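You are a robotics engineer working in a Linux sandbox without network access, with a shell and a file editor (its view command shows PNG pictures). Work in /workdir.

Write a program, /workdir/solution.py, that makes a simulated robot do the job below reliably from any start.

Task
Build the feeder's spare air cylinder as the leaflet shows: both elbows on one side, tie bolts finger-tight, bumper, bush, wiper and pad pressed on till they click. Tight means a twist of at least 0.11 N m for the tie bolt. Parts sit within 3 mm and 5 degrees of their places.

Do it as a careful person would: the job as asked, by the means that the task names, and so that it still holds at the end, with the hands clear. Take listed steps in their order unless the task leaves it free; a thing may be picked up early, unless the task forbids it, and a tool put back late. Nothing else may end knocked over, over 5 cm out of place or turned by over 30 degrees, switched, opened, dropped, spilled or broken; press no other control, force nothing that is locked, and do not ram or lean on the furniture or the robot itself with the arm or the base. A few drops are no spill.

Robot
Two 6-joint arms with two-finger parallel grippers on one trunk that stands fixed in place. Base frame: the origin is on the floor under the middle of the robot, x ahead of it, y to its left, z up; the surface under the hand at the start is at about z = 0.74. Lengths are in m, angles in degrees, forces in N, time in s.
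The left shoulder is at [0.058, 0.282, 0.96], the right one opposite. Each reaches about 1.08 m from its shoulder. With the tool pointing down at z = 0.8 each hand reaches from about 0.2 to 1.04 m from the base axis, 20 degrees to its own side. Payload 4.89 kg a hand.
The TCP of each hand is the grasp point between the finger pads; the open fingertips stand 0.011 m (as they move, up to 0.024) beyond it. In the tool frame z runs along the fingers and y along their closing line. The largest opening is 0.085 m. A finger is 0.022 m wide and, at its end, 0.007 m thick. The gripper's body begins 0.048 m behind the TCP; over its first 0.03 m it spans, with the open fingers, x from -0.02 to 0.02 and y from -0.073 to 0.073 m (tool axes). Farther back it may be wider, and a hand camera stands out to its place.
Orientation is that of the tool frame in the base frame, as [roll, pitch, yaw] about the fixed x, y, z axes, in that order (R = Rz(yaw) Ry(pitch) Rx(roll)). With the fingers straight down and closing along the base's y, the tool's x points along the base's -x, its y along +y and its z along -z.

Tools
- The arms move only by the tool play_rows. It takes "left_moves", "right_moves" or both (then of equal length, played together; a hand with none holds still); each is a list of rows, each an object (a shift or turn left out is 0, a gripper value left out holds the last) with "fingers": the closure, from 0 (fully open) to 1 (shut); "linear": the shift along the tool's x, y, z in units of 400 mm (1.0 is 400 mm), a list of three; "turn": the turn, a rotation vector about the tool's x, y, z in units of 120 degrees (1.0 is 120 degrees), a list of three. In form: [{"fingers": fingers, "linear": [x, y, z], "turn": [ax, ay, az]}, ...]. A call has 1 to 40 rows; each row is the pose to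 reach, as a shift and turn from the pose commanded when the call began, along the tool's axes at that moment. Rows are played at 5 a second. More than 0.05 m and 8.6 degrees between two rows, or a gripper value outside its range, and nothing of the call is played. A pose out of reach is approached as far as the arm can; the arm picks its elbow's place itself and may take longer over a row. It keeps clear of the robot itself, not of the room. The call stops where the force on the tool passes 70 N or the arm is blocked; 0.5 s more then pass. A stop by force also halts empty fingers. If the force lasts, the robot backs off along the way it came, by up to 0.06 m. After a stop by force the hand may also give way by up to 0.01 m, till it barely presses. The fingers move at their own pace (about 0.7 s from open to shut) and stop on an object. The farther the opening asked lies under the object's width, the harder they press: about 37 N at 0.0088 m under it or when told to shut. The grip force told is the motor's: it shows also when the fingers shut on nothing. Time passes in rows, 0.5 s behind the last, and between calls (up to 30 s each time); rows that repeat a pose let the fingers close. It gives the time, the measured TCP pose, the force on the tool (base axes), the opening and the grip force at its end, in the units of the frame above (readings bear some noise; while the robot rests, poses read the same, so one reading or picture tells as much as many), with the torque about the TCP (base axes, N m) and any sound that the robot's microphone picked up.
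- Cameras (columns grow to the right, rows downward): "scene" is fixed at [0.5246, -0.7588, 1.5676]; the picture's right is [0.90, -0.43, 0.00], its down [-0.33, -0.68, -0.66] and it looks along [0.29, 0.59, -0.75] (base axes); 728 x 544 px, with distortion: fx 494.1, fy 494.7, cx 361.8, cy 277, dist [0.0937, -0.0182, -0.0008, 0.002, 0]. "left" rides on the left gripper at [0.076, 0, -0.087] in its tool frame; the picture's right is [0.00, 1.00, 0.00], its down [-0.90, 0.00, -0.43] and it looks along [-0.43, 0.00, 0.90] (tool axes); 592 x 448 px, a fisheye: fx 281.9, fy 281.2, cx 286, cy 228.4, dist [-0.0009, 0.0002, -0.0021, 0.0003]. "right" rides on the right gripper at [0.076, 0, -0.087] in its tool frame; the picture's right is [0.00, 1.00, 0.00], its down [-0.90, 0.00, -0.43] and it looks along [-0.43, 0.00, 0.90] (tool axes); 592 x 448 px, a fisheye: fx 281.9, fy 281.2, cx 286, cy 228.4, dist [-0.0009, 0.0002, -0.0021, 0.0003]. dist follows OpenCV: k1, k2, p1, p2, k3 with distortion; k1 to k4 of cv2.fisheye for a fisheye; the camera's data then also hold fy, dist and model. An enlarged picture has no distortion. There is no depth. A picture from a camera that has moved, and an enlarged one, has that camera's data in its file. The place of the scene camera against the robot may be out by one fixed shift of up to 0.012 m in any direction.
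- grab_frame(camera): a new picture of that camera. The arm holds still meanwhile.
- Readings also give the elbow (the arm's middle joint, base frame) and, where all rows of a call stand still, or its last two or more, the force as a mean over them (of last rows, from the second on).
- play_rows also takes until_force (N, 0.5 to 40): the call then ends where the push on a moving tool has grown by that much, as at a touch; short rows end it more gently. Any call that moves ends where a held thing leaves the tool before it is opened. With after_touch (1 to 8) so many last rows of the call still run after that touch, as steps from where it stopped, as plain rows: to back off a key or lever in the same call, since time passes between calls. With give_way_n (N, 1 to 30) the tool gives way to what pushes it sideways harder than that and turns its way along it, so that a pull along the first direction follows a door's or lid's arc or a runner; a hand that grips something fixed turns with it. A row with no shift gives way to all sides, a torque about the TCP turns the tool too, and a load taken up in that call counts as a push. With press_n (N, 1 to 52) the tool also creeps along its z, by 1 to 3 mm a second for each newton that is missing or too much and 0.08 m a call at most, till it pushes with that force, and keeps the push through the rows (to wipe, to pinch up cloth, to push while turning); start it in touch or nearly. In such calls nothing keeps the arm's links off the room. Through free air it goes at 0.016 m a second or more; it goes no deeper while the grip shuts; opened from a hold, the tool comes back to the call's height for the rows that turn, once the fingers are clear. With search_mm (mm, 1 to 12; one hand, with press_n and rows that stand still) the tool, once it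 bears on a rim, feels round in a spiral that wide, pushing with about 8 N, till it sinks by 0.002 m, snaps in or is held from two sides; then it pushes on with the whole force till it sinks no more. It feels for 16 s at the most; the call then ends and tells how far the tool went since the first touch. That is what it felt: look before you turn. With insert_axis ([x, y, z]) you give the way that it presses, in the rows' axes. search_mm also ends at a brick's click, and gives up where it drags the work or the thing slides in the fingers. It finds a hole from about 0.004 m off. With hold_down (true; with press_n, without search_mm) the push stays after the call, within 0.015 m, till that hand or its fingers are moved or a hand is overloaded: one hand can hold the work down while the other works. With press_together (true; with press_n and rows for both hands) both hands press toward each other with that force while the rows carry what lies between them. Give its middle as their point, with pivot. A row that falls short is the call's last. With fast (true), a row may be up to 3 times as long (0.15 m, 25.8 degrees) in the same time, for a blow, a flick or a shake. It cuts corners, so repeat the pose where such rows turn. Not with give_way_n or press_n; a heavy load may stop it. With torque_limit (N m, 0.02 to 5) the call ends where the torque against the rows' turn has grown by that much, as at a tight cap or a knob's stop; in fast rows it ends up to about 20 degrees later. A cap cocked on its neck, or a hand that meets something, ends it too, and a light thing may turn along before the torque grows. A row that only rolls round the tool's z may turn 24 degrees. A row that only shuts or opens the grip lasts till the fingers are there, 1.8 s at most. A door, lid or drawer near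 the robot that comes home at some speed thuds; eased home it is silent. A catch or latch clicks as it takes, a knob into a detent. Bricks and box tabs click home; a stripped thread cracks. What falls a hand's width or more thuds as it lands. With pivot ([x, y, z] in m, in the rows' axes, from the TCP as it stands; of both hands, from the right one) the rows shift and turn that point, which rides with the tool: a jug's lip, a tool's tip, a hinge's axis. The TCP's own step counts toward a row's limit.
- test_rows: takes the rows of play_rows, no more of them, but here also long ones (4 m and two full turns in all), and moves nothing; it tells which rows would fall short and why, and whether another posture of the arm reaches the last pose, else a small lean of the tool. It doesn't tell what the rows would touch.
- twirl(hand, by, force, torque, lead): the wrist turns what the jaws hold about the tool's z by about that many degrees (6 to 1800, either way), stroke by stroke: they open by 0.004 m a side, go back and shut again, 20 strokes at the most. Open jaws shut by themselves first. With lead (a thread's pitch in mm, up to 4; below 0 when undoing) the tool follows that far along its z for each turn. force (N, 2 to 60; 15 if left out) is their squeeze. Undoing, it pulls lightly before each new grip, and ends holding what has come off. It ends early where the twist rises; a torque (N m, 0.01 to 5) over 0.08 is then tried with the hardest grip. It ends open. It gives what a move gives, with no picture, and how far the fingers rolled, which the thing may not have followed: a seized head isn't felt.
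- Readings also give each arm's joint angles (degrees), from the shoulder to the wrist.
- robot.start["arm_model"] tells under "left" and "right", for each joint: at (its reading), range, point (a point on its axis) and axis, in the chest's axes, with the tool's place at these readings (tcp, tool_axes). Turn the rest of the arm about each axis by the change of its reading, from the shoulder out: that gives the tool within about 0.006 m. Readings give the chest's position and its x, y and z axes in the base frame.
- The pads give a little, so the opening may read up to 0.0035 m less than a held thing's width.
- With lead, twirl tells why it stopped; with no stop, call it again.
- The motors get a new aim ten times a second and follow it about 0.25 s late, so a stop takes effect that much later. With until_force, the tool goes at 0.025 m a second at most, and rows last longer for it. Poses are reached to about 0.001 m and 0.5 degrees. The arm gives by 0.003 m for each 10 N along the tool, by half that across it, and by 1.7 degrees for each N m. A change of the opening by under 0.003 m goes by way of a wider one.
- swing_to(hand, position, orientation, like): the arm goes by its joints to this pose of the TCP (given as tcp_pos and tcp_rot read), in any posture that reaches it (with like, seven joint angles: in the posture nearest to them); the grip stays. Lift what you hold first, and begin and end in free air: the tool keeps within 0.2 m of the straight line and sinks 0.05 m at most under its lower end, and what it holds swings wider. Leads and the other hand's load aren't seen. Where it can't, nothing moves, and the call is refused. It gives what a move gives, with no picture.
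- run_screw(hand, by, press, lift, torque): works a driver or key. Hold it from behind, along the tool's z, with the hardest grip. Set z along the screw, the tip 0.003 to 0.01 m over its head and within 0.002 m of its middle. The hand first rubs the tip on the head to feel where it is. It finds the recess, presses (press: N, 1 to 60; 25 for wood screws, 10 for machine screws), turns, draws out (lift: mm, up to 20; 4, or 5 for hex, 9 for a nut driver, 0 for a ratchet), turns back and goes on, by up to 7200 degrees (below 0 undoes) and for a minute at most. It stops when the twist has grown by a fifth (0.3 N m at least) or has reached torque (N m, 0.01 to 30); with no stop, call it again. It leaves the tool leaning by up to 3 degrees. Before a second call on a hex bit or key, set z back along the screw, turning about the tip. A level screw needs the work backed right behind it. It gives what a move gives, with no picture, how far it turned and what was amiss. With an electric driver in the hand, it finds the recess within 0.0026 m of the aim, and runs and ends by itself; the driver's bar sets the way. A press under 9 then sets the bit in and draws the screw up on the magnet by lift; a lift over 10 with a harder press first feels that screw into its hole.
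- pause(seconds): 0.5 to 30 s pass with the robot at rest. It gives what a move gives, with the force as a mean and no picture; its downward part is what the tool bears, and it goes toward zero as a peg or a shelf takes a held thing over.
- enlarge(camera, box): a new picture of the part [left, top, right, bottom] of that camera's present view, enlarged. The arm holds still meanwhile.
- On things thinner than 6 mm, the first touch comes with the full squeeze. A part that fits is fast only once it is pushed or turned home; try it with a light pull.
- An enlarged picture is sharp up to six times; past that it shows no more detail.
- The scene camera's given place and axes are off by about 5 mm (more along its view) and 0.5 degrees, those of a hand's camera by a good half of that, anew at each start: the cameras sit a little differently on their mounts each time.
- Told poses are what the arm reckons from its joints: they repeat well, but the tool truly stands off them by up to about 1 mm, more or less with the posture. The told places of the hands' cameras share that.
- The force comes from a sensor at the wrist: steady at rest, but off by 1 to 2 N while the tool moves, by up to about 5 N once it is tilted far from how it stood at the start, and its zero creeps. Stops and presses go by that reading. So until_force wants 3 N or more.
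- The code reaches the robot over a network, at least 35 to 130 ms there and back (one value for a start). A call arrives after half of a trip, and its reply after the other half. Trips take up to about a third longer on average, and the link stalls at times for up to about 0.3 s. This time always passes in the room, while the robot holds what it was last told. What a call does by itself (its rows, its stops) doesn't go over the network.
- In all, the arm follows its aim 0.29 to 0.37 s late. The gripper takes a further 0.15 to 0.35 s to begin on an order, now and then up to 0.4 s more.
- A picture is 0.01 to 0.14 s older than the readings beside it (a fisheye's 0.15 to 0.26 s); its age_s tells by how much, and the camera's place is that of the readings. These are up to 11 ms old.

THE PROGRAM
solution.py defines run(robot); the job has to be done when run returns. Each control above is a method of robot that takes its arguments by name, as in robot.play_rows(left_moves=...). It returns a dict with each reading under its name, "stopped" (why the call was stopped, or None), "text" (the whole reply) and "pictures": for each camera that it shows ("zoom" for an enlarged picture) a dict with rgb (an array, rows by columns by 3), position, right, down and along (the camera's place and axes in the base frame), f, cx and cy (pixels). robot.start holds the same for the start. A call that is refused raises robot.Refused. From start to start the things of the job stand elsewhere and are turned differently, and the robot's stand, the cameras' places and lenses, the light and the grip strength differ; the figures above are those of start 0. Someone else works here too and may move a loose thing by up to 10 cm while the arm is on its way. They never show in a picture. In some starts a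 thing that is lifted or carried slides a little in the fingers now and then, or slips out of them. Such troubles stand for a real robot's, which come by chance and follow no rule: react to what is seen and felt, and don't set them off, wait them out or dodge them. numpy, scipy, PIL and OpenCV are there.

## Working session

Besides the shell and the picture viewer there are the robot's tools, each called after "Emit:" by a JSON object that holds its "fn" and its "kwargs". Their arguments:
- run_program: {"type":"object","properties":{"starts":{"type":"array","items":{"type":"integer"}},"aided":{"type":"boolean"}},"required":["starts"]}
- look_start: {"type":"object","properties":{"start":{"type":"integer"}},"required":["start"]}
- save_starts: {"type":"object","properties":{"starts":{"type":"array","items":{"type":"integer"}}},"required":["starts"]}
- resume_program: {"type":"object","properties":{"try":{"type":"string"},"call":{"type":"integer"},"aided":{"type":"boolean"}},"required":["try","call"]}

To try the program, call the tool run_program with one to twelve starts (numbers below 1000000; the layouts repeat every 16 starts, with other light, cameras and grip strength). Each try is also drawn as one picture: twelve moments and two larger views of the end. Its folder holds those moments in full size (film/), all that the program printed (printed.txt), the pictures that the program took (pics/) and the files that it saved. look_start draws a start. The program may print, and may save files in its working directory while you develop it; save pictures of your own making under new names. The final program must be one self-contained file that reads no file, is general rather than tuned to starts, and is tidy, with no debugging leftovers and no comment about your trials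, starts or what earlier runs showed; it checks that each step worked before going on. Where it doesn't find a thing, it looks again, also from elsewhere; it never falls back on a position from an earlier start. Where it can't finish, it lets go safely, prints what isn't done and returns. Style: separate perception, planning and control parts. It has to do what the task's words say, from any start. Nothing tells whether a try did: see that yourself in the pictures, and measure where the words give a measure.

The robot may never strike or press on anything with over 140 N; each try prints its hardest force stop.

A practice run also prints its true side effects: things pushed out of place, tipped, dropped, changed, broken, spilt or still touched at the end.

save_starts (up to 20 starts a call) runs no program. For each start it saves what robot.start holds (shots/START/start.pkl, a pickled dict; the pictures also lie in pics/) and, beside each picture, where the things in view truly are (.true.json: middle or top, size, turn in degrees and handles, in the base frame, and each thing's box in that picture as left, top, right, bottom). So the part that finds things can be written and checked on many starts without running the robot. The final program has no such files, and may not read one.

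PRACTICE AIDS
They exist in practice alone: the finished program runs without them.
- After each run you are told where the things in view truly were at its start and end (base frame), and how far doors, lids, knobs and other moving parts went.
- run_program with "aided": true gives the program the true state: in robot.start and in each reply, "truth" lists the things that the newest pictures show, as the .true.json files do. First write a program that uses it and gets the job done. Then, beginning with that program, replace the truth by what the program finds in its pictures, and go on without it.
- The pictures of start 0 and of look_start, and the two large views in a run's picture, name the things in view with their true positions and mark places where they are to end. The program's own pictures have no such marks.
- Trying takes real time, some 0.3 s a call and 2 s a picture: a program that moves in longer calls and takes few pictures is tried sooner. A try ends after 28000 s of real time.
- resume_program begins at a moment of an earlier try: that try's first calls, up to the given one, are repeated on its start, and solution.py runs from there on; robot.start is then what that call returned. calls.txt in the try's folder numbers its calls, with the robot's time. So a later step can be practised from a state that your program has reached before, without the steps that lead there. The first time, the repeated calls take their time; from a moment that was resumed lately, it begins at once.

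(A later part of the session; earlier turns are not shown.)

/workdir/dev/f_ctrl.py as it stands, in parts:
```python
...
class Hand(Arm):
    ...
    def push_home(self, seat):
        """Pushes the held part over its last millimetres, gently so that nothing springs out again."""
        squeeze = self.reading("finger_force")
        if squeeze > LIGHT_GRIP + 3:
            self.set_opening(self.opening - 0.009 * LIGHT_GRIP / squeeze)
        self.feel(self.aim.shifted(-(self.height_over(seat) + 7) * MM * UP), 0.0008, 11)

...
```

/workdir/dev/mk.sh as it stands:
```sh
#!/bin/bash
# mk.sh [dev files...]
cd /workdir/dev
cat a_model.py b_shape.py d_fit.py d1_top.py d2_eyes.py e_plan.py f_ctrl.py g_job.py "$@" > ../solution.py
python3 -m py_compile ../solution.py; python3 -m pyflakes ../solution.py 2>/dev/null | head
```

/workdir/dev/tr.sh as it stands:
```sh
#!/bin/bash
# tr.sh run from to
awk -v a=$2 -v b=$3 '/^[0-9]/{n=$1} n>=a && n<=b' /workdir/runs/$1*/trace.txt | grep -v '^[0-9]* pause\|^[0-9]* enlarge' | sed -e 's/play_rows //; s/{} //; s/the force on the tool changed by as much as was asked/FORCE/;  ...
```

Emit:
{"fn": "resume_program", "kwargs": {"try": "034_start34", "call": 959, "aided": true}}

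```text
start 34: the program ran to its end; ended at 1915 s after 34 calls; force stops 0; side effects: none; picture: runs/038_start34/film.png
truly, at the start (base frame, m): green seal middle [0.665, 0.403, 0.76], turned -89.0 degrees; black cushion middle [0.86, 0.206, 0.746], turned -37.0 degrees; piston rod middle [0.76, 0.196, 0.833], turned 129.0 degrees; brown sensing ring middle [0.666, 0.323, 0.762], turned -89.0 degrees; white stop tube middle [0.578, 0.252, 0.751], turned -138.0 degrees; barrel middle [0.838, 0.094, 0.795], turned -168.0 degrees; front cap middle [0.581, -0.133, 0.761], turned -80.0 degrees; orange bumper middle [0.667, 0.254, 0.762], turned -89.0 degrees; flanged bush middle [0.656, -0.321, 0.754], turned -159.0 degrees; blue wiper middle [0.668, 0.194, 0.762], turned -89.0 degrees; red pusher pad middle [0.53, -0.01, 0.751], turned 37.0 degrees; tie bolt middle [0.794, -0.095, 0.831], turned -70.0 degrees; tie bolt middle [0.809, -0.137, 0.831], turned -70.0 degrees; tie bolt middle [0.825, -0.179, 0.831], turned -70.0 degrees; tie bolt middle [0.84, -0.221, 0.831], turned -70.0 degrees; peg board middle [0.666, 0.304, 0.751], turned -89.0 degrees
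truly, at the end (base frame, m): green seal middle [0.675, 0.06, 0.782], turned 21.0 degrees; piston rod middle [0.675, 0.06, 0.883], turned 115.0 degrees; barrel middle [0.675, 0.06, 0.84], turned -168.0 degrees; front cap middle [0.66, 0.061, 0.91], turned -90.0 degrees; flanged bush middle [0.675, 0.061, 0.926], turned -157.0 degrees; blue wiper middle [0.675, 0.061, 0.944], turned -73.0 degrees; red pusher pad middle [0.675, 0.06, 0.978], turned 37.0 degrees; tie bolt middle [0.699, 0.084, 0.86], turned -173.0 degrees; tie bolt middle [0.651, 0.036, 0.86], turned -54.0 degrees; tie bolt middle [0.699, 0.036, 0.86], turned -142.0 degrees; tie bolt middle [0.651, 0.084, 0.86], turned -137.0 degrees
[11] balance 1 0
[33] The cylinder is built.
[34] calls 34 real 48 cpu 2
```

```bash
cd /workdir; dev/tr.sh 038 3 11 170 | sed -e 's/ t=[0-9.]*//; s/ T\[[^]]*\]//'; dev/tr.sh 038 28 33 170 | sed -e 's/ t=[0-9.]*//; s/ T\[[^]]*\]//'; dev/mk.sh rec.py spy.py
```

```text
3 l n=1 [0.6752, 0.0603, 0.9929] [-179.6, -0.5, -180.0] F[-1.1, -0.4, -0.4] o=0.0366 g=0.1 
4 l n=6 [0.6759, 0.0598, 0.9915] [-179.9, -0.1, -179.5] F[-0.7, -1.1, 0.8] o=0.0366 g=0.0 
5 l n=2 [0.676, 0.06, 0.9709] [-179.9, -0.1, -179.5] F[-0.3, -0.8, 0.3] o=0.0366 g=0.1 
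6 {'uf': 4.5} l n=4 [0.676, 0.0602, 0.956] [-179.9, -0.1, 180.0] F[-1.4, -1.0, 0.2] o=0.0366 g=0.0 
7 l n=1 [0.6758, 0.0605, 0.9564] [180.0, -0.1, 180.0] F[-1.6, 0.7, 1.6] o=0.0292 g=39.3 heard: snap
8 l n=1 [0.6758, 0.0605, 0.9564] [180.0, -0.1, 179.9] F[-1.0, -0.8, 1.0] o=0.0292 g=20.4 
9 {'uf': 11} l n=12 [0.676, 0.0604, 0.9542] [-180.0, -0.1, 179.8] F[-0.9, -0.6, 1.6] o=0.0292 g=20.0 stopped in row 12: FORCE
10 l n=1 [0.6759, 0.0605, 0.9542] [-180.0, 0.0, -179.9] F[-0.3, -0.6, 0.2] o=0.0377 g=0.1 
11 l n=2 [0.6759, 0.0605, 0.9828] [-180.0, 0.0, -179.9] F[-0.9, -0.9, -0.3] o=0.0377 g=0.2 
## [11] PRINT balance 1 0
28 {'uf': 7} r n=5 [0.6762, 0.0601, 1.0019] [179.3, 0.2, -149.9] F[-0.3, -0.5, 0.0] o=0.0396 g=38.6 
## [28]   peck [0. 0.] d=[ 0.24 -0.09  3.32] r=[ 0.07 -0.16 -0.21] [-0.3, -0.5, 0.0] 0
29 r n=1 [0.6762, 0.0601, 1.0019] [179.3, 0.2, -149.9] F[0.5, -0.7, 0.1] o=0.0396 g=17.3 
30 {'uf': 11} r n=13 [0.6759, 0.0603, 0.9991] [179.4, 0.3, -149.9] F[-0.9, -1.4, 0.6] o=0.0396 g=17.1 heard: snap | stopped in row 13: FORCE
31 r n=1 [0.676, 0.0602, 0.999] [179.0, 0.0, -149.9] F[0.0, -0.5, -1.4] o=0.0477 g=0.1 
32 r n=2 [0.6767, 0.0599, 1.0336] [179.0, 0.0, -149.9] F[-0.4, -0.4, -1.5] o=0.0477 g=0.0 
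33 r n=20 [0.3616, -0.4808, 1.1014] [-179.8, 0.0, 180.0] F[-0.5, -0.5, -0.2] o=0.0477 g=0.2 
## [33] PRINT The cylinder is built.
```

```bash
cd /workdir; sed -i 's/self.opening - 0.009 \* LIGHT_GRIP/self.opening - 0.01 * LIGHT_GRIP/' dev/f_ctrl.py; dev/mk.sh rec.py spy.py; cp -r dev /tmp/dev_039
```

```text
(no output)
```

Emit:
{"fn": "run_program", "kwargs": {"starts": [44,45,46,63,75,48,49,50,54,55,57,58], "aided": true}}

```text
start 44: the program ran to its end; ended at 2111 s after 1078 calls; force stops 0; side effects: none; picture: runs/039_start44/film.png
truly, at the start (base frame, m): green seal middle [0.703, 0.335, 0.76], turned -112.0 degrees; black cushion middle [0.886, -0.071, 0.746], turned 105.0 degrees; piston rod middle [0.945, 0.064, 0.833], turned -7.0 degrees; brown sensing ring middle [0.673, 0.261, 0.762], turned -112.0 degrees; white stop tube middle [0.809, 0.313, 0.751], turned 29.0 degrees; barrel middle [0.72, -0.171, 0.795], turned -73.0 degrees; front cap middle [0.748, -0.3, 0.761], turned 5.0 degrees; orange bumper middle [0.647, 0.196, 0.762], turned -112.0 degrees; flanged bush middle [0.675, -0.444, 0.754], turned -126.0 degrees; blue wiper middle [0.625, 0.14, 0.762], turned -112.0 degrees; red pusher pad middle [0.823, -0.46, 0.751], turned 102.0 degrees; tie bolt middle [0.908, -0.217, 0.831], turned -83.0 degrees; tie bolt middle [0.914, -0.262, 0.831], turned -83.0 degrees; tie bolt middle [0.919, -0.306, 0.831], turned -83.0 degrees; tie bolt middle [0.925, -0.351, 0.831], turned -83.0 degrees; peg board middle [0.666, 0.243, 0.751], turned -112.0 degrees
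truly, at the end (base frame, m): green seal middle [0.775, -0.04, 0.782], turned 164.0 degrees; piston rod middle [0.775, -0.04, 0.883], turned -22.0 degrees; barrel middle [0.775, -0.04, 0.84], turned -73.0 degrees; front cap middle [0.76, -0.04, 0.91], turned -90.0 degrees; flanged bush middle [0.746, -0.486, 0.754], turned -119.0 degrees; blue wiper middle [0.625, 0.142, 0.762], turned -111.0 degrees; red pusher pad middle [0.823, -0.46, 0.751], turned 102.0 degrees; tie bolt middle [0.799, -0.016, 0.86], turned -63.0 degrees; tie bolt middle [0.751, -0.064, 0.86], turned -41.0 degrees; tie bolt middle [0.799, -0.064, 0.86], turned 8.0 degrees; tie bolt middle [0.751, -0.016, 0.86], turned -154.0 degrees
[918] Trying again: the flanged bush left the fingers.
[947] Trying again: the flanged bush was not found.
[971] Trying again: the flanged bush is not where it was.
[998] Trying again: the flanged bush was not found.
[1024] Trying again: the flanged bush was not found.
[1050] Trying again: the flanged bush was not found.
[1076] Trying again: the flanged bush was not found.
[1076] Stopped: the flanged bush could not be fitted.
[1077] Not done: the flanged bush is not fitted; the blue wiper is not fitted; the red pusher pad is not fitted.
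[1078] calls 1078 real 1634 cpu 138

start 45: the program ran to its end; ended at 1879 s after 1032 calls; force stops 0; side effects: none; picture: runs/039_start45/film.png
truly, at the start (base frame, m): green seal middle [0.622, 0.469, 0.76], turned -91.0 degrees; black cushion middle [0.822, -0.156, 0.746], turned 60.0 degrees; piston rod middle [0.784, 0.447, 0.833], turned 75.0 degrees; brown sensing ring middle [0.621, 0.389, 0.762], turned -91.0 degrees; white stop tube middle [0.483, 0.349, 0.751], turned -27.0 degrees; barrel middle [0.565, -0.08, 0.795], turned -78.0 degrees; front cap middle [0.598, -0.305, 0.761], turned -53.0 degrees; orange bumper middle [0.62, 0.319, 0.762], turned -91.0 degrees; flanged bush middle [0.59, -0.191, 0.754], turned 0.0 degrees; blue wiper middle [0.619, 0.259, 0.762], turned -91.0 degrees; red pusher pad middle [0.796, -0.306, 0.751], turned 4.0 degrees; tie bolt middle [0.724, -0.078, 0.831], turned -85.0 degrees; tie bolt middle [0.728, -0.123, 0.831], turned -85.0 degrees; tie bolt middle [0.731, -0.168, 0.831], turned -85.0 degrees; tie bolt middle [0.735, -0.213, 0.831], turned -85.0 degrees; peg board middle [0.621, 0.369, 0.751], turned -91.0 degrees
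truly, at the end (base frame, m): green seal middle [0.625, 0.06, 0.782], turned 12.0 degrees; piston rod middle [0.625, 0.06, 0.883], turned 54.0 degrees; barrel middle [0.625, 0.06, 0.84], turned -76.0 degrees; front cap middle [0.61, 0.061, 0.91], turned -90.0 degrees; flanged bush middle [0.624, 0.061, 0.926], turned -15.0 degrees; blue wiper middle [0.624, 0.061, 0.944], turned -90.0 degrees; red pusher pad middle [0.625, 0.06, 0.978], turned 94.0 degrees; tie bolt middle [0.649, 0.084, 0.86], turned -131.0 degrees; tie bolt middle [0.601, 0.036, 0.86], turned -68.0 degrees; tie bolt middle [0.649, 0.036, 0.86], turned -172.0 degrees; tie bolt middle [0.601, 0.084, 0.86], turned -150.0 degrees; peg board middle [0.621, 0.369, 0.751], turned -91.0 degrees
[125] Trying again: the piston rod left the fingers.
[1031] The cylinder is built.
[1032] calls 1032 real 1517 cpu 83

start 46: the program ran to its end; ended at 2166 s after 1125 calls; force stops 0; side effects: none; picture: runs/039_start46/film.png
truly, at the start (base frame, m): green seal middle [0.674, 0.326, 0.76], turned -103.0 degrees; black cushion middle [0.762, 0.519, 0.746], turned -76.0 degrees; piston rod middle [0.891, 0.184, 0.833], turned 137.0 degrees; brown sensing ring middle [0.655, 0.248, 0.762], turned -103.0 degrees; white stop tube middle [0.897, 0.4, 0.751], turned -126.0 degrees; barrel middle [0.893, 0.01, 0.795], turned -32.0 degrees; front cap middle [0.546, 0.0, 0.761], turned -150.0 degrees; orange bumper middle [0.639, 0.18, 0.762], turned -103.0 degrees; flanged bush middle [0.723, -0.11, 0.754], turned -128.0 degrees; blue wiper middle [0.625, 0.121, 0.762], turned -103.0 degrees; red pusher pad middle [0.972, -0.248, 0.751], turned 101.0 degrees; tie bolt middle [0.83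, -0.122, 0.831], turned -76.0 degrees; tie bolt middle [0.84, -0.166, 0.831], turned -76.0 degrees; tie bolt middle [0.851, -0.209, 0.831], turned -76.0 degrees; tie bolt middle [0.862, -0.253, 0.831], turned -76.0 degrees; peg board middle [0.651, 0.228, 0.751], turned -103.0 degrees
truly, at the end (base frame, m): green seal middle [0.775, 0.06, 0.782], turned -138.0 degrees; piston rod middle [0.775, 0.06, 0.883], turned 122.0 degrees; barrel middle [0.775, 0.06, 0.84], turned -48.0 degrees; front cap middle [0.76, 0.061, 0.91], turned -90.0 degrees; flanged bush middle [0.774, 0.061, 0.926], turned -98.0 degrees; blue wiper middle [0.774, 0.061, 0.944], turned -89.0 degrees; red pusher pad middle [0.775, 0.06, 0.978], turned 129.0 degrees; tie bolt middle [0.799, 0.084, 0.86], turned 178.0 degrees; tie bolt middle [0.751, 0.036, 0.86], turned -40.0 degrees; tie bolt middle [0.799, 0.036, 0.86], turned -9.0 degrees; tie bolt middle [0.751, 0.084, 0.86], turned -112.0 degrees
[202] Trying again: the white stop tube is not where it was.
[254] Trying again: the barrel left the fingers.
[262] Trying again: the barrel is not where it was.
[1124] The cylinder is built.
[1125] calls 1125 real 1755 cpu 118

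start 63: the program ran to its end; ended at 2003 s after 1028 calls; force stops 0; side effects: none; picture: runs/039_start63/film.png
truly, at the start (base frame, m): green seal middle [0.668, 0.335, 0.76], turned -87.0 degrees; black cushion middle [0.847, 0.108, 0.746], turned 168.0 degrees; piston rod middle [1.047, 0.278, 0.833], turned -124.0 degrees; brown sensing ring middle [0.673, 0.255, 0.762], turned -87.0 degrees; white stop tube middle [0.88, 0.284, 0.751], turned 173.0 degrees; barrel middle [0.943, -0.058, 0.795], turned -40.0 degrees; front cap middle [0.718, -0.022, 0.761], turned -160.0 degrees; orange bumper middle [0.677, 0.185, 0.762], turned -87.0 degrees; flanged bush middle [0.98, -0.244, 0.754], turned -163.0 degrees; blue wiper middle [0.68, 0.125, 0.762], turned -87.0 degrees; red pusher pad middle [0.991, -0.359, 0.751], turned 110.0 degrees; tie bolt middle [0.901, -0.161, 0.831], turned -92.0 degrees; tie bolt middle [0.9, -0.206, 0.831], turned -92.0 degrees; tie bolt middle [0.899, -0.251, 0.831], turned -92.0 degrees; tie bolt middle [0.897, -0.296, 0.831], turned -92.0 degrees; peg board middle [0.674, 0.235, 0.751], turned -87.0 degrees
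truly, at the end (base frame, m): green seal middle [0.824, -0.04, 0.782], turned -88.0 degrees; piston rod middle [0.825, -0.04, 0.883], turned -124.0 degrees; barrel middle [0.825, -0.04, 0.84], turned 20.0 degrees; front cap middle [0.81, -0.04, 0.91], turned -90.0 degrees; flanged bush middle [0.824, -0.04, 0.926], turned -162.0 degrees; blue wiper middle [0.824, -0.04, 0.944], turned -71.0 degrees; red pusher pad middle [0.825, -0.04, 0.978], turned 126.0 degrees; tie bolt middle [0.849, -0.016, 0.86], turned 162.0 degrees; tie bolt middle [0.801, -0.064, 0.86], turned -46.0 degrees; tie bolt middle [0.849, -0.064, 0.86], turned -13.0 degrees; tie bolt middle [0.801, -0.016, 0.86], turned -133.0 degrees
[99] Trying again: the fingers did not get the black cushion.
[1027] The cylinder is built.
[1028] calls 1028 real 1556 cpu 96

start 75: the program ran to its end; ended at 1881 s after 983 calls; force stops 0; side effects: none; picture: runs/039_start75/film.png
truly, at the start (base frame, m): green seal middle [0.635, 0.371, 0.76], turned -94.0 degrees; black cushion middle [0.488, -0.026, 0.746], turned -112.0 degrees; piston rod middle [0.748, -0.037, 0.833], turned -94.0 degrees; brown sensing ring middle [0.629, 0.291, 0.762], turned -94.0 degrees; white stop tube middle [0.513, 0.293, 0.751], turned -148.0 degrees; barrel middle [0.505, -0.117, 0.795], turned -73.0 degrees; front cap middle [0.689, -0.415, 0.761], turned 16.0 degrees; orange bumper middle [0.623, 0.221, 0.762], turned -94.0 degrees; flanged bush middle [0.603, -0.228, 0.754], turned 31.0 degrees; blue wiper middle [0.619, 0.161, 0.762], turned -94.0 degrees; red pusher pad middle [0.45, -0.281, 0.751], turned 6.0 degrees; tie bolt middle [0.712, -0.192, 0.831], turned -56.0 degrees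; tie bolt middle [0.737, -0.23, 0.831], turned -56.0 degrees; tie bolt middle [0.762, -0.267, 0.831], turned -56.0 degrees; tie bolt middle [0.787, -0.304, 0.831], turned -56.0 degrees; bolt holder middle [0.747, -0.248, 0.765], turned -56.0 degrees
truly, at the end (base frame, m): green seal middle [0.625, -0.04, 0.782], turned -168.0 degrees; piston rod middle [0.625, -0.04, 0.883], turned -94.0 degrees; barrel middle [0.625, -0.04, 0.84], turned -73.0 degrees; front cap middle [0.61, -0.039, 0.91], turned -90.0 degrees; flanged bush middle [0.625, -0.039, 0.926], turned 30.0 degrees; blue wiper middle [0.625, -0.039, 0.944], turned -79.0 degrees; red pusher pad middle [0.625, -0.04, 0.978], turned 22.0 degrees; tie bolt middle [0.649, -0.016, 0.86], turned -15.0 degrees; tie bolt middle [0.601, -0.064, 0.86], turned -14.0 degrees; tie bolt middle [0.649, -0.064, 0.86], turned -100.0 degrees; tie bolt middle [0.601, -0.016, 0.86], turned -126.0 degrees; peg board middle [0.627, 0.271, 0.751], turned -94.0 degrees
[982] The cylinder is built.
[983] calls 983 real 1553 cpu 71

start 48: the program ran to its end; ended at 2378 s after 1194 calls; force stops 0; side effects: none; picture: runs/039_start48/film.png
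truly, at the start (base frame, m): green seal middle [0.752, 0.35, 0.76], turned -84.0 degrees; black cushion middle [0.728, -0.164, 0.746], turned -51.0 degrees; piston rod middle [0.866, 0.105, 0.833], turned -145.0 degrees; brown sensing ring middle [0.76, 0.27, 0.762], turned -84.0 degrees; white stop tube middle [0.706, 0.064, 0.751], turned -139.0 degrees; barrel middle [0.92, -0.18, 0.795], turned 167.0 degrees; front cap middle [0.76, -0.509, 0.761], turned 7.0 degrees; orange bumper middle [0.767, 0.201, 0.762], turned -84.0 degrees; flanged bush middle [0.953, -0.372, 0.754], turned -175.0 degrees; blue wiper middle [0.773, 0.141, 0.762], turned -84.0 degrees; red pusher pad middle [0.573, -0.178, 0.751], turned -144.0 degrees; tie bolt middle [0.797, -0.264, 0.831], turned -109.0 degrees; tie bolt middle [0.782, -0.306, 0.831], turned -109.0 degrees; tie bolt middle [0.767, -0.349, 0.831], turned -109.0 degrees; tie bolt middle [0.753, -0.391, 0.831], turned -109.0 degrees; peg board middle [0.762, 0.25, 0.751], turned -84.0 degrees
truly, at the end (base frame, m): green seal middle [0.775, -0.041, 0.782], turned -74.0 degrees; piston rod middle [0.775, -0.04, 0.883], turned -161.0 degrees; barrel middle [0.775, -0.04, 0.84], turned -162.0 degrees; front cap middle [0.76, -0.039, 0.91], turned -90.0 degrees; flanged bush middle [0.775, -0.039, 0.925], turned -152.0 degrees; blue wiper middle [0.775, -0.039, 0.944], turned -53.0 degrees; red pusher pad middle [0.775, -0.04, 0.978], turned -149.0 degrees; tie bolt middle [0.799, -0.016, 0.86], turned -67.0 degrees; tie bolt middle [0.751, -0.064, 0.86], turned -125.0 degrees; tie bolt middle [0.799, -0.064, 0.86], turned -4.0 degrees; tie bolt middle [0.751, -0.016, 0.86], turned -165.0 degrees
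[947] Trying again: the flanged bush is not where it was.
[1044] Trying again: the red pusher pad left the fingers.
[1049] Trying again: the red pusher pad is not where it was.
[1100] Trying again: the red pusher pad has not clicked.
[1123] Trying again: the red pusher pad has not clicked.
[1146] Trying again: the red pusher pad has not clicked.
[1169] Trying again: the red pusher pad has not clicked.
[1192] Trying again: the red pusher pad has not clicked.
[1192] Stopped: the red pusher pad could not be fitted.
[1193] Not done: the red pusher pad is not fitted.
[1194] calls 1194 real 1934 cpu 120

start 49: the program ran to its end; ended at 1837 s after 963 calls; force stops 0; side effects: none; picture: runs/039_start49/film.png
truly, at the start (base frame, m): green seal middle [0.695, 0.458, 0.76], turned -80.0 degrees; black cushion middle [0.892, 0.488, 0.746], turned -174.0 degrees; piston rod middle [0.653, 0.151, 0.833], turned 67.0 degrees; brown sensing ring middle [0.709, 0.379, 0.762], turned -80.0 degrees; white stop tube middle [0.958, 0.118, 0.751], turned -98.0 degrees; barrel middle [0.693, -0.223, 0.795], turned -179.0 degrees; front cap middle [0.588, -0.187, 0.761], turned 56.0 degrees; orange bumper middle [0.721, 0.31, 0.762], turned -80.0 degrees; flanged bush middle [0.752, -0.408, 0.754], turned 45.0 degrees; blue wiper middle [0.731, 0.251, 0.762], turned -80.0 degrees; red pusher pad middle [0.957, -0.294, 0.751], turned 166.0 degrees; tie bolt middle [0.79, -0.109, 0.831], turned -68.0 degrees; tie bolt middle [0.806, -0.151, 0.831], turned -68.0 degrees; tie bolt middle [0.823, -0.193, 0.831], turned -68.0 degrees; tie bolt middle [0.839, -0.234, 0.831], turned -68.0 degrees; peg board middle [0.712, 0.36, 0.751], turned -80.0 degrees
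truly, at the end (base frame, m): green seal middle [0.775, 0.06, 0.782], turned -169.0 degrees; piston rod middle [0.775, 0.06, 0.883], turned 67.0 degrees; barrel middle [0.775, 0.06, 0.84], turned -165.0 degrees; front cap middle [0.76, 0.06, 0.91], turned -90.0 degrees; flanged bush middle [0.774, 0.06, 0.926], turned 60.0 degrees; blue wiper middle [0.774, 0.06, 0.944], turned -80.0 degrees; red pusher pad middle [0.775, 0.06, 0.978], turned -134.0 degrees; tie bolt middle [0.799, 0.084, 0.86], turned -175.0 degrees; tie bolt middle [0.751, 0.036, 0.86], turned -35.0 degrees; tie bolt middle [0.799, 0.036, 0.86], turned -11.0 degrees; tie bolt middle [0.751, 0.084, 0.86], turned -106.0 degrees
[962] The cylinder is built.
[963] calls 963 real 1499 cpu 69

start 50: the program ran to its end; ended at 1820 s after 997 calls; force stops 0; side effects: none; picture: runs/039_start50/film.png
truly, at the start (base frame, m): green seal middle [0.665, 0.403, 0.76], turned -89.0 degrees; black cushion middle [0.86, 0.206, 0.746], turned -37.0 degrees; piston rod middle [0.76, 0.196, 0.833], turned 129.0 degrees; brown sensing ring middle [0.666, 0.323, 0.762], turned -89.0 degrees; white stop tube middle [0.578, 0.252, 0.751], turned -138.0 degrees; barrel middle [0.838, 0.094, 0.795], turned -168.0 degrees; front cap middle [0.581, -0.133, 0.761], turned -80.0 degrees; orange bumper middle [0.667, 0.254, 0.762], turned -89.0 degrees; flanged bush middle [0.656, -0.321, 0.754], turned -159.0 degrees; blue wiper middle [0.668, 0.194, 0.762], turned -89.0 degrees; red pusher pad middle [0.53, -0.01, 0.751], turned 37.0 degrees; tie bolt middle [0.794, -0.095, 0.831], turned -70.0 degrees; tie bolt middle [0.809, -0.137, 0.831], turned -70.0 degrees; tie bolt middle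 [0.825, -0.179, 0.831], turned -70.0 degrees; tie bolt middle [0.84, -0.221, 0.831], turned -70.0 degrees; peg board middle [0.666, 0.304, 0.751], turned -89.0 degrees
truly, at the end (base frame, m): green seal middle [0.675, 0.06, 0.782], turned 19.0 degrees; piston rod middle [0.675, 0.06, 0.883], turned 114.0 degrees; barrel middle [0.675, 0.06, 0.84], turned -168.0 degrees; front cap middle [0.66, 0.061, 0.91], turned -90.0 degrees; flanged bush middle [0.674, 0.061, 0.926], turned -159.0 degrees; blue wiper middle [0.674, 0.061, 0.944], turned -75.0 degrees; red pusher pad middle [0.675, 0.06, 0.978], turned 37.0 degrees; tie bolt middle [0.699, 0.084, 0.86], turned -178.0 degrees; tie bolt middle [0.651, 0.036, 0.86], turned -56.0 degrees; tie bolt middle [0.699, 0.036, 0.86], turned -159.0 degrees; tie bolt middle [0.651, 0.084, 0.86], turned -137.0 degrees
[183] Trying again: the white stop tube is not where it was.
[996] The cylinder is built.
[997] calls 997 real 1482 cpu 84

start 54: the program ran to its end; ended at 1773 s after 964 calls; force stops 0; side effects: none; picture: runs/039_start54/film.png
truly, at the start (base frame, m): green seal middle [0.559, 0.214, 0.76], turned -113.0 degrees; black cushion middle [0.756, -0.041, 0.746], turned -68.0 degrees; piston rod middle [0.887, 0.29, 0.833], turned 62.0 degrees; brown sensing ring middle [0.528, 0.141, 0.762], turned -113.0 degrees; white stop tube middle [0.804, 0.387, 0.751], turned -26.0 degrees; barrel middle [0.79, 0.089, 0.795], turned -12.0 degrees; front cap middle [0.595, -0.221, 0.761], turned -117.0 degrees; orange bumper middle [0.5, 0.076, 0.762], turned -113.0 degrees; flanged bush middle [0.674, -0.476, 0.754], turned 62.0 degrees; blue wiper middle [0.476, 0.021, 0.762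], turned -113.0 degrees; red pusher pad middle [0.628, -0.387, 0.751], turned 101.0 degrees; tie bolt middle [0.839, -0.061, 0.831], turned -87.0 degrees; tie bolt middle [0.841, -0.106, 0.831], turned -87.0 degrees; tie bolt middle [0.844, -0.151, 0.831], turned -87.0 degrees; tie bolt middle [0.846, -0.196, 0.831], turned -87.0 degrees; peg board middle [0.52, 0.122, 0.751], turned -113.0 degrees
truly, at the end (base frame, m): green seal middle [0.675, -0.04, 0.782], turned 20.0 degrees; piston rod middle [0.675, -0.04, 0.883], turned 33.0 degrees; barrel middle [0.675, -0.04, 0.84], turned -12.0 degrees; front cap middle [0.66, -0.04, 0.91], turned -90.0 degrees; flanged bush middle [0.674, -0.04, 0.926], turned 77.0 degrees; blue wiper middle [0.674, -0.04, 0.944], turned -84.0 degrees; red pusher pad middle [0.675, -0.04, 0.978], turned 131.0 degrees; tie bolt middle [0.699, -0.016, 0.86], turned -133.0 degrees; tie bolt middle [0.651, -0.064, 0.86], turned -69.0 degrees; tie bolt middle [0.699, -0.064, 0.86], turned -173.0 degrees; tie bolt middle [0.651, -0.016, 0.86], turned -154.0 degrees; peg board middle [0.52, 0.121, 0.751], turned -114.0 degrees
[963] The cylinder is built.
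[964] calls 964 real 1456 cpu 63

start 55: the program ran to its end; ended at 1848 s after 975 calls; force stops 0; side effects: none; picture: runs/039_start55/film.png
truly, at the start (base frame, m): green seal middle [0.723, 0.275, 0.76], turned -94.0 degrees; black cushion middle [0.708, -0.131, 0.746], turned -85.0 degrees; piston rod middle [0.997, -0.078, 0.833], turned -32.0 degrees; brown sensing ring middle [0.718, 0.195, 0.762], turned -94.0 degrees; white stop tube middle [0.954, 0.09, 0.751], turned -104.0 degrees; barrel middle [0.859, -0.446, 0.795], turned 176.0 degrees; front cap middle [0.813, -0.325, 0.761], turned -103.0 degrees; orange bumper middle [0.713, 0.126, 0.762], turned -94.0 degrees; flanged bush middle [0.996, -0.201, 0.754], turned -95.0 degrees; blue wiper middle [0.709, 0.066, 0.762], turned -94.0 degrees; red pusher pad middle [0.751, -0.227, 0.751], turned -62.0 degrees; tie bolt middle [0.936, -0.179, 0.831], turned -96.0 degrees; tie bolt middle [0.931, -0.224, 0.831], turned -96.0 degrees; tie bolt middle [0.927, -0.269, 0.831], turned -96.0 degrees; tie bolt middle [0.922, -0.314, 0.831], turned -96.0 degrees; bolt holder middle [0.928, -0.245, 0.765], turned -96.0 degrees
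truly, at the end (base frame, m): green seal middle [0.825, -0.04, 0.782], turned 161.0 degrees; piston rod middle [0.825, -0.04, 0.883], turned -32.0 degrees; barrel middle [0.825, -0.04, 0.84], turned -154.0 degrees; front cap middle [0.81, -0.04, 0.91], turned -90.0 degrees; flanged bush middle [0.824, -0.04, 0.926], turned -93.0 degrees; blue wiper middle [0.824, -0.04, 0.944], turned -79.0 degrees; red pusher pad middle [0.825, -0.04, 0.978], turned -47.0 degrees; tie bolt middle [0.849, -0.016, 0.86], turned -79.0 degrees; tie bolt middle [0.801, -0.064, 0.86], turned -51.0 degrees; tie bolt middle [0.849, -0.064, 0.86], turned -18.0 degrees; tie bolt middle [0.801, -0.016, 0.86], turned -134.0 degrees
[974] The cylinder is built.
[975] calls 975 real 1523 cpu 65

start 57: the program ran to its end; ended at 1824 s after 978 calls; force stops 0; side effects: none; picture: runs/039_start57/film.png
truly, at the start (base frame, m): green seal middle [0.775, 0.343, 0.76], turned -90.0 degrees; black cushion middle [0.68, 0.298, 0.746], turned -22.0 degrees; piston rod middle [0.87, 0.147, 0.833], turned -161.0 degrees; brown sensing ring middle [0.774, 0.263, 0.762], turned -90.0 degrees; white stop tube middle [0.865, 0.388, 0.751], turned 165.0 degrees; barrel middle [0.805, -0.133, 0.795], turned 82.0 degrees; front cap middle [0.563, -0.242, 0.761], turned -25.0 degrees; orange bumper middle [0.774, 0.193, 0.762], turned -90.0 degrees; flanged bush middle [0.984, -0.301, 0.754], turned 120.0 degrees; blue wiper middle [0.774, 0.133, 0.762], turned -90.0 degrees; red pusher pad middle [0.929, -0.047, 0.751], turned 11.0 degrees; tie bolt middle [0.776, -0.212, 0.831], turned -70.0 degrees; tie bolt middle [0.791, -0.254, 0.831], turned -70.0 degrees; tie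 bolt middle [0.807, -0.296, 0.831], turned -70.0 degrees; tie bolt middle [0.822, -0.339, 0.831], turned -70.0 degrees; peg board middle [0.774, 0.243, 0.751], turned -90.0 degrees
truly, at the end (base frame, m): green seal middle [0.775, 0.01, 0.782], turned 13.0 degrees; piston rod middle [0.775, 0.01, 0.883], turned -161.0 degrees; barrel middle [0.775, 0.011, 0.84], turned 142.0 degrees; front cap middle [0.76, 0.011, 0.91], turned -90.0 degrees; flanged bush middle [0.774, 0.01, 0.926], turned 120.0 degrees; blue wiper middle [0.774, 0.01, 0.944], turned -46.0 degrees; red pusher pad middle [0.775, 0.01, 0.978], turned 10.0 degrees; tie bolt middle [0.799, 0.034, 0.86], turned -173.0 degrees; tie bolt middle [0.751, -0.014, 0.86], turned -39.0 degrees; tie bolt middle [0.799, -0.014, 0.86], turned 9.0 degrees; tie bolt middle [0.751, 0.034, 0.86], turned -122.0 degrees
[977] The cylinder is built.
[978] calls 978 real 1457 cpu 67

start 58: the program ran to its end; ended at 2290 s after 1155 calls; force stops 0; side effects: none; picture: runs/039_start58/film.png
truly, at the start (base frame, m): green seal middle [0.587, 0.269, 0.76], turned -83.0 degrees; black cushion middle [0.62, -0.121, 0.746], turned -127.0 degrees; piston rod middle [0.672, 0.429, 0.833], turned -103.0 degrees; brown sensing ring middle [0.597, 0.189, 0.762], turned -83.0 degrees; white stop tube middle [0.854, 0.02, 0.751], turned 25.0 degrees; barrel middle [0.751, -0.274, 0.795], turned 109.0 degrees; front cap middle [0.52, -0.369, 0.761], turned -12.0 degrees; orange bumper middle [0.606, 0.12, 0.762], turned -83.0 degrees; flanged bush middle [0.987, -0.206, 0.754], turned 6.0 degrees; blue wiper middle [0.613, 0.06, 0.762], turned -83.0 degrees; red pusher pad middle [0.877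, -0.302, 0.751], turned -102.0 degrees; tie bolt middle [0.842, -0.069, 0.831], turned -117.0 degrees; tie bolt middle [0.822, -0.11, 0.831], turned -117.0 degrees; tie bolt middle [0.802, -0.15, 0.831], turned -117.0 degrees; tie bolt middle [0.782, -0.19, 0.831], turned -117.0 degrees; peg board middle [0.6, 0.169, 0.751], turned -83.0 degrees
truly, at the end (base frame, m): green seal middle [0.725, -0.04, 0.782], turned -70.0 degrees; piston rod middle [0.725, -0.04, 0.883], turned -163.0 degrees; barrel middle [0.725, -0.04, 0.84], turned 125.0 degrees; front cap middle [0.71, -0.039, 0.91], turned -90.0 degrees; flanged bush middle [0.91, -0.289, 0.753], turned 56.0 degrees; blue wiper middle [0.613, 0.061, 0.762], turned -84.0 degrees; red pusher pad middle [0.877, -0.302, 0.751], turned -102.0 degrees; tie bolt middle [0.749, -0.016, 0.86], turned -134.0 degrees; tie bolt middle [0.701, -0.064, 0.86], turned -104.0 degrees; tie bolt middle [0.749, -0.064, 0.86], turned 139.0 degrees; tie bolt middle [0.701, -0.016, 0.86], turned 174.0 degrees; peg board middle [0.601, 0.171, 0.751], turned -84.0 degrees
[231] Trying again: the front cap is not where it was.
[306] Trying again: the tie bolt 2 left the fingers.
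[314] Trying again: the tie bolt 2 is not where it was.
[994] Trying again: the flanged bush left the fingers.
[1023] Trying again: the flanged bush was not found.
[1049] Trying again: the flanged bush was not found.
[1075] Trying again: the flanged bush was not found.
[1101] Trying again: the flanged bush was not found.
[1127] Trying again: the flanged bush was not found.
[1153] Trying again: the flanged bush was not found.
[1153] Stopped: the flanged bush could not be fitted.
[1154] Not done: the flanged bush is not fitted; the blue wiper is not fitted; the red pusher pad is not fitted.
[1155] calls 1155 real 1793 cpu 181
```

```bash
cd /workdir && ls dev && wc -l dev/[a-g]*_*.py && cat dev/mk.sh && cat dev/a_model.py
```

```text
a_model.py
b_shape.py
base.py
cam.py
crop.py
d1_top.py
d2_eyes.py
d_fit.py
dbg.py
e1.py
e2.py
e3.py
e_plan.py
ed.py
f_ctrl.py
g.py
g_job.py
j1.py
lay.py
lib.py
m1.py
m2.py
m3.py
mc.py
mk.sh
mkres.py
mont.py
nt.sh
old
rec.py
res_state.py
show.py
solution_dev_last.py
spy.py
t1.py
t10.py
t11.py
t12.py
t13.py
t2.py
t3.py
t4.py
t5.py
t6.py
t7.py
t8.py
t9.py
tr.sh
x0.py
x1.py
x2.py
  101 dev/a_model.py
  267 dev/b_shape.py
  185 dev/d1_top.py
  119 dev/d2_eyes.py
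  277 dev/d_fit.py
  383 dev/e_plan.py
  300 dev/f_ctrl.py
  323 dev/g_job.py
 1955 total
#!/bin/bash
# mk.sh [dev files...]
cd /workdir/dev
cat a_model.py b_shape.py d_fit.py d1_top.py d2_eyes.py e_plan.py f_ctrl.py g_job.py "$@" > ../solution.py
python3 -m py_compile ../solution.py; python3 -m pyflakes ../solution.py 2>/dev/null | head
"""Builds the spare air cylinder on its fixture, step by step as the leaflet shows.

Parts: geometry (shapes of things and of the robot), perception, planning, control, job.
Lengths are in metres and angles in degrees unless a name or a table says otherwise.
"""
from dataclasses import dataclass, replace

import cv2
import numpy as np
from scipy.spatial import cKDTree
from scipy.spatial.transform import Rotation

# ======================================================================================
# Geometry
# ======================================================================================

MM = 0.001
UP = np.array([0.0, 0.0, 1.0])
TOOL_DOWN = np.diag([-1.0, 1.0, -1.0])
HANDS = ("left", "right")
BENCH_HEIGHT = 0.74
FULL_OPENING = 0.085
CAMERA_PLACE = np.array([0.076, 0.0, -0.087])
CAMERA_LOOK = np.array([-0.43, 0.0, 0.903])


def unit(v):
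    return v / (np.linalg.norm(v, axis=-1, keepdims=True) + 1e-12)


def about_z(angle):
    c, s = np.cos(np.radians(angle)), np.sin(np.radians(angle))
    return np.array([[c, -s, 0.0], [s, c, 0.0], [0.0, 0.0, 1.0]])


def angle_between(a, b):
    return float(np.degrees(np.arccos(np.clip(unit(a) @ unit(b), -1, 1))))


def wrapped(angle, period=360.0):
    return (angle + period / 2) % period - period / 2


@dataclass(frozen=True)
class Frame:
    """A place and an orientation."""
    p: np.ndarray
    R: np.ndarray

    def __matmul__(self, other):
        return Frame(self.p + self.R @ other.p, self.R @ other.R)

    def inverse(self):
        return Frame(-self.R.T @ self.p, self.R.T)

    def to_world(self, points):
        return points @ self.R.T + self.p

    def to_local(self, points):
        return (points - self.p) @ self.R

    def shifted(self, shift):
        return Frame(self.p + shift, self.R)

    def nudged(self, step):
        """Shifted by step[:3] and turned by step[3:] (radians), along its own axes."""
        return self @ Frame(np.asarray(step[:3]), Rotation.from_rotvec(step[3:]).as_matrix())

    def swung(self, pivot, axis, angle):
        turn = Rotation.from_rotvec(np.radians(angle) * axis).as_matrix()
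        return Frame(pivot + turn @ (self.p - pivot), turn @ self.R)

    @property
    def axis(self):
        return self.R[:, 2]

    @property
    def lean(self):
        return angle_between(self.axis, UP)

    @property
    def heading(self):
        return float(np.degrees(np.arctan2(self.R[1, 0], self.R[0, 0])))


def upright(place, heading=0.0):
    return Frame(np.array(place, float), about_z(heading))


def downhill(frame):
    """A leaning frame, turned about its own axis so that its x points down the slope."""
    return frame @ upright([0, 0, 0], np.degrees(np.arctan2(-frame.R[2, 1], -frame.R[2, 0])))


def tool_turn(yaw, tilt, roll=0.0):
    """Fingers down, then tilted to point towards the heading yaw, with the camera underneath."""
    return Rotation.from_euler("ZYX", [yaw, -tilt, roll], degrees=True).as_matrix() @ TOOL_DOWN


def tool_angles(R):
    return Rotation.from_matrix(R @ TOOL_DOWN).as_euler("ZYX", degrees=True) * [1, -1, 1]
```

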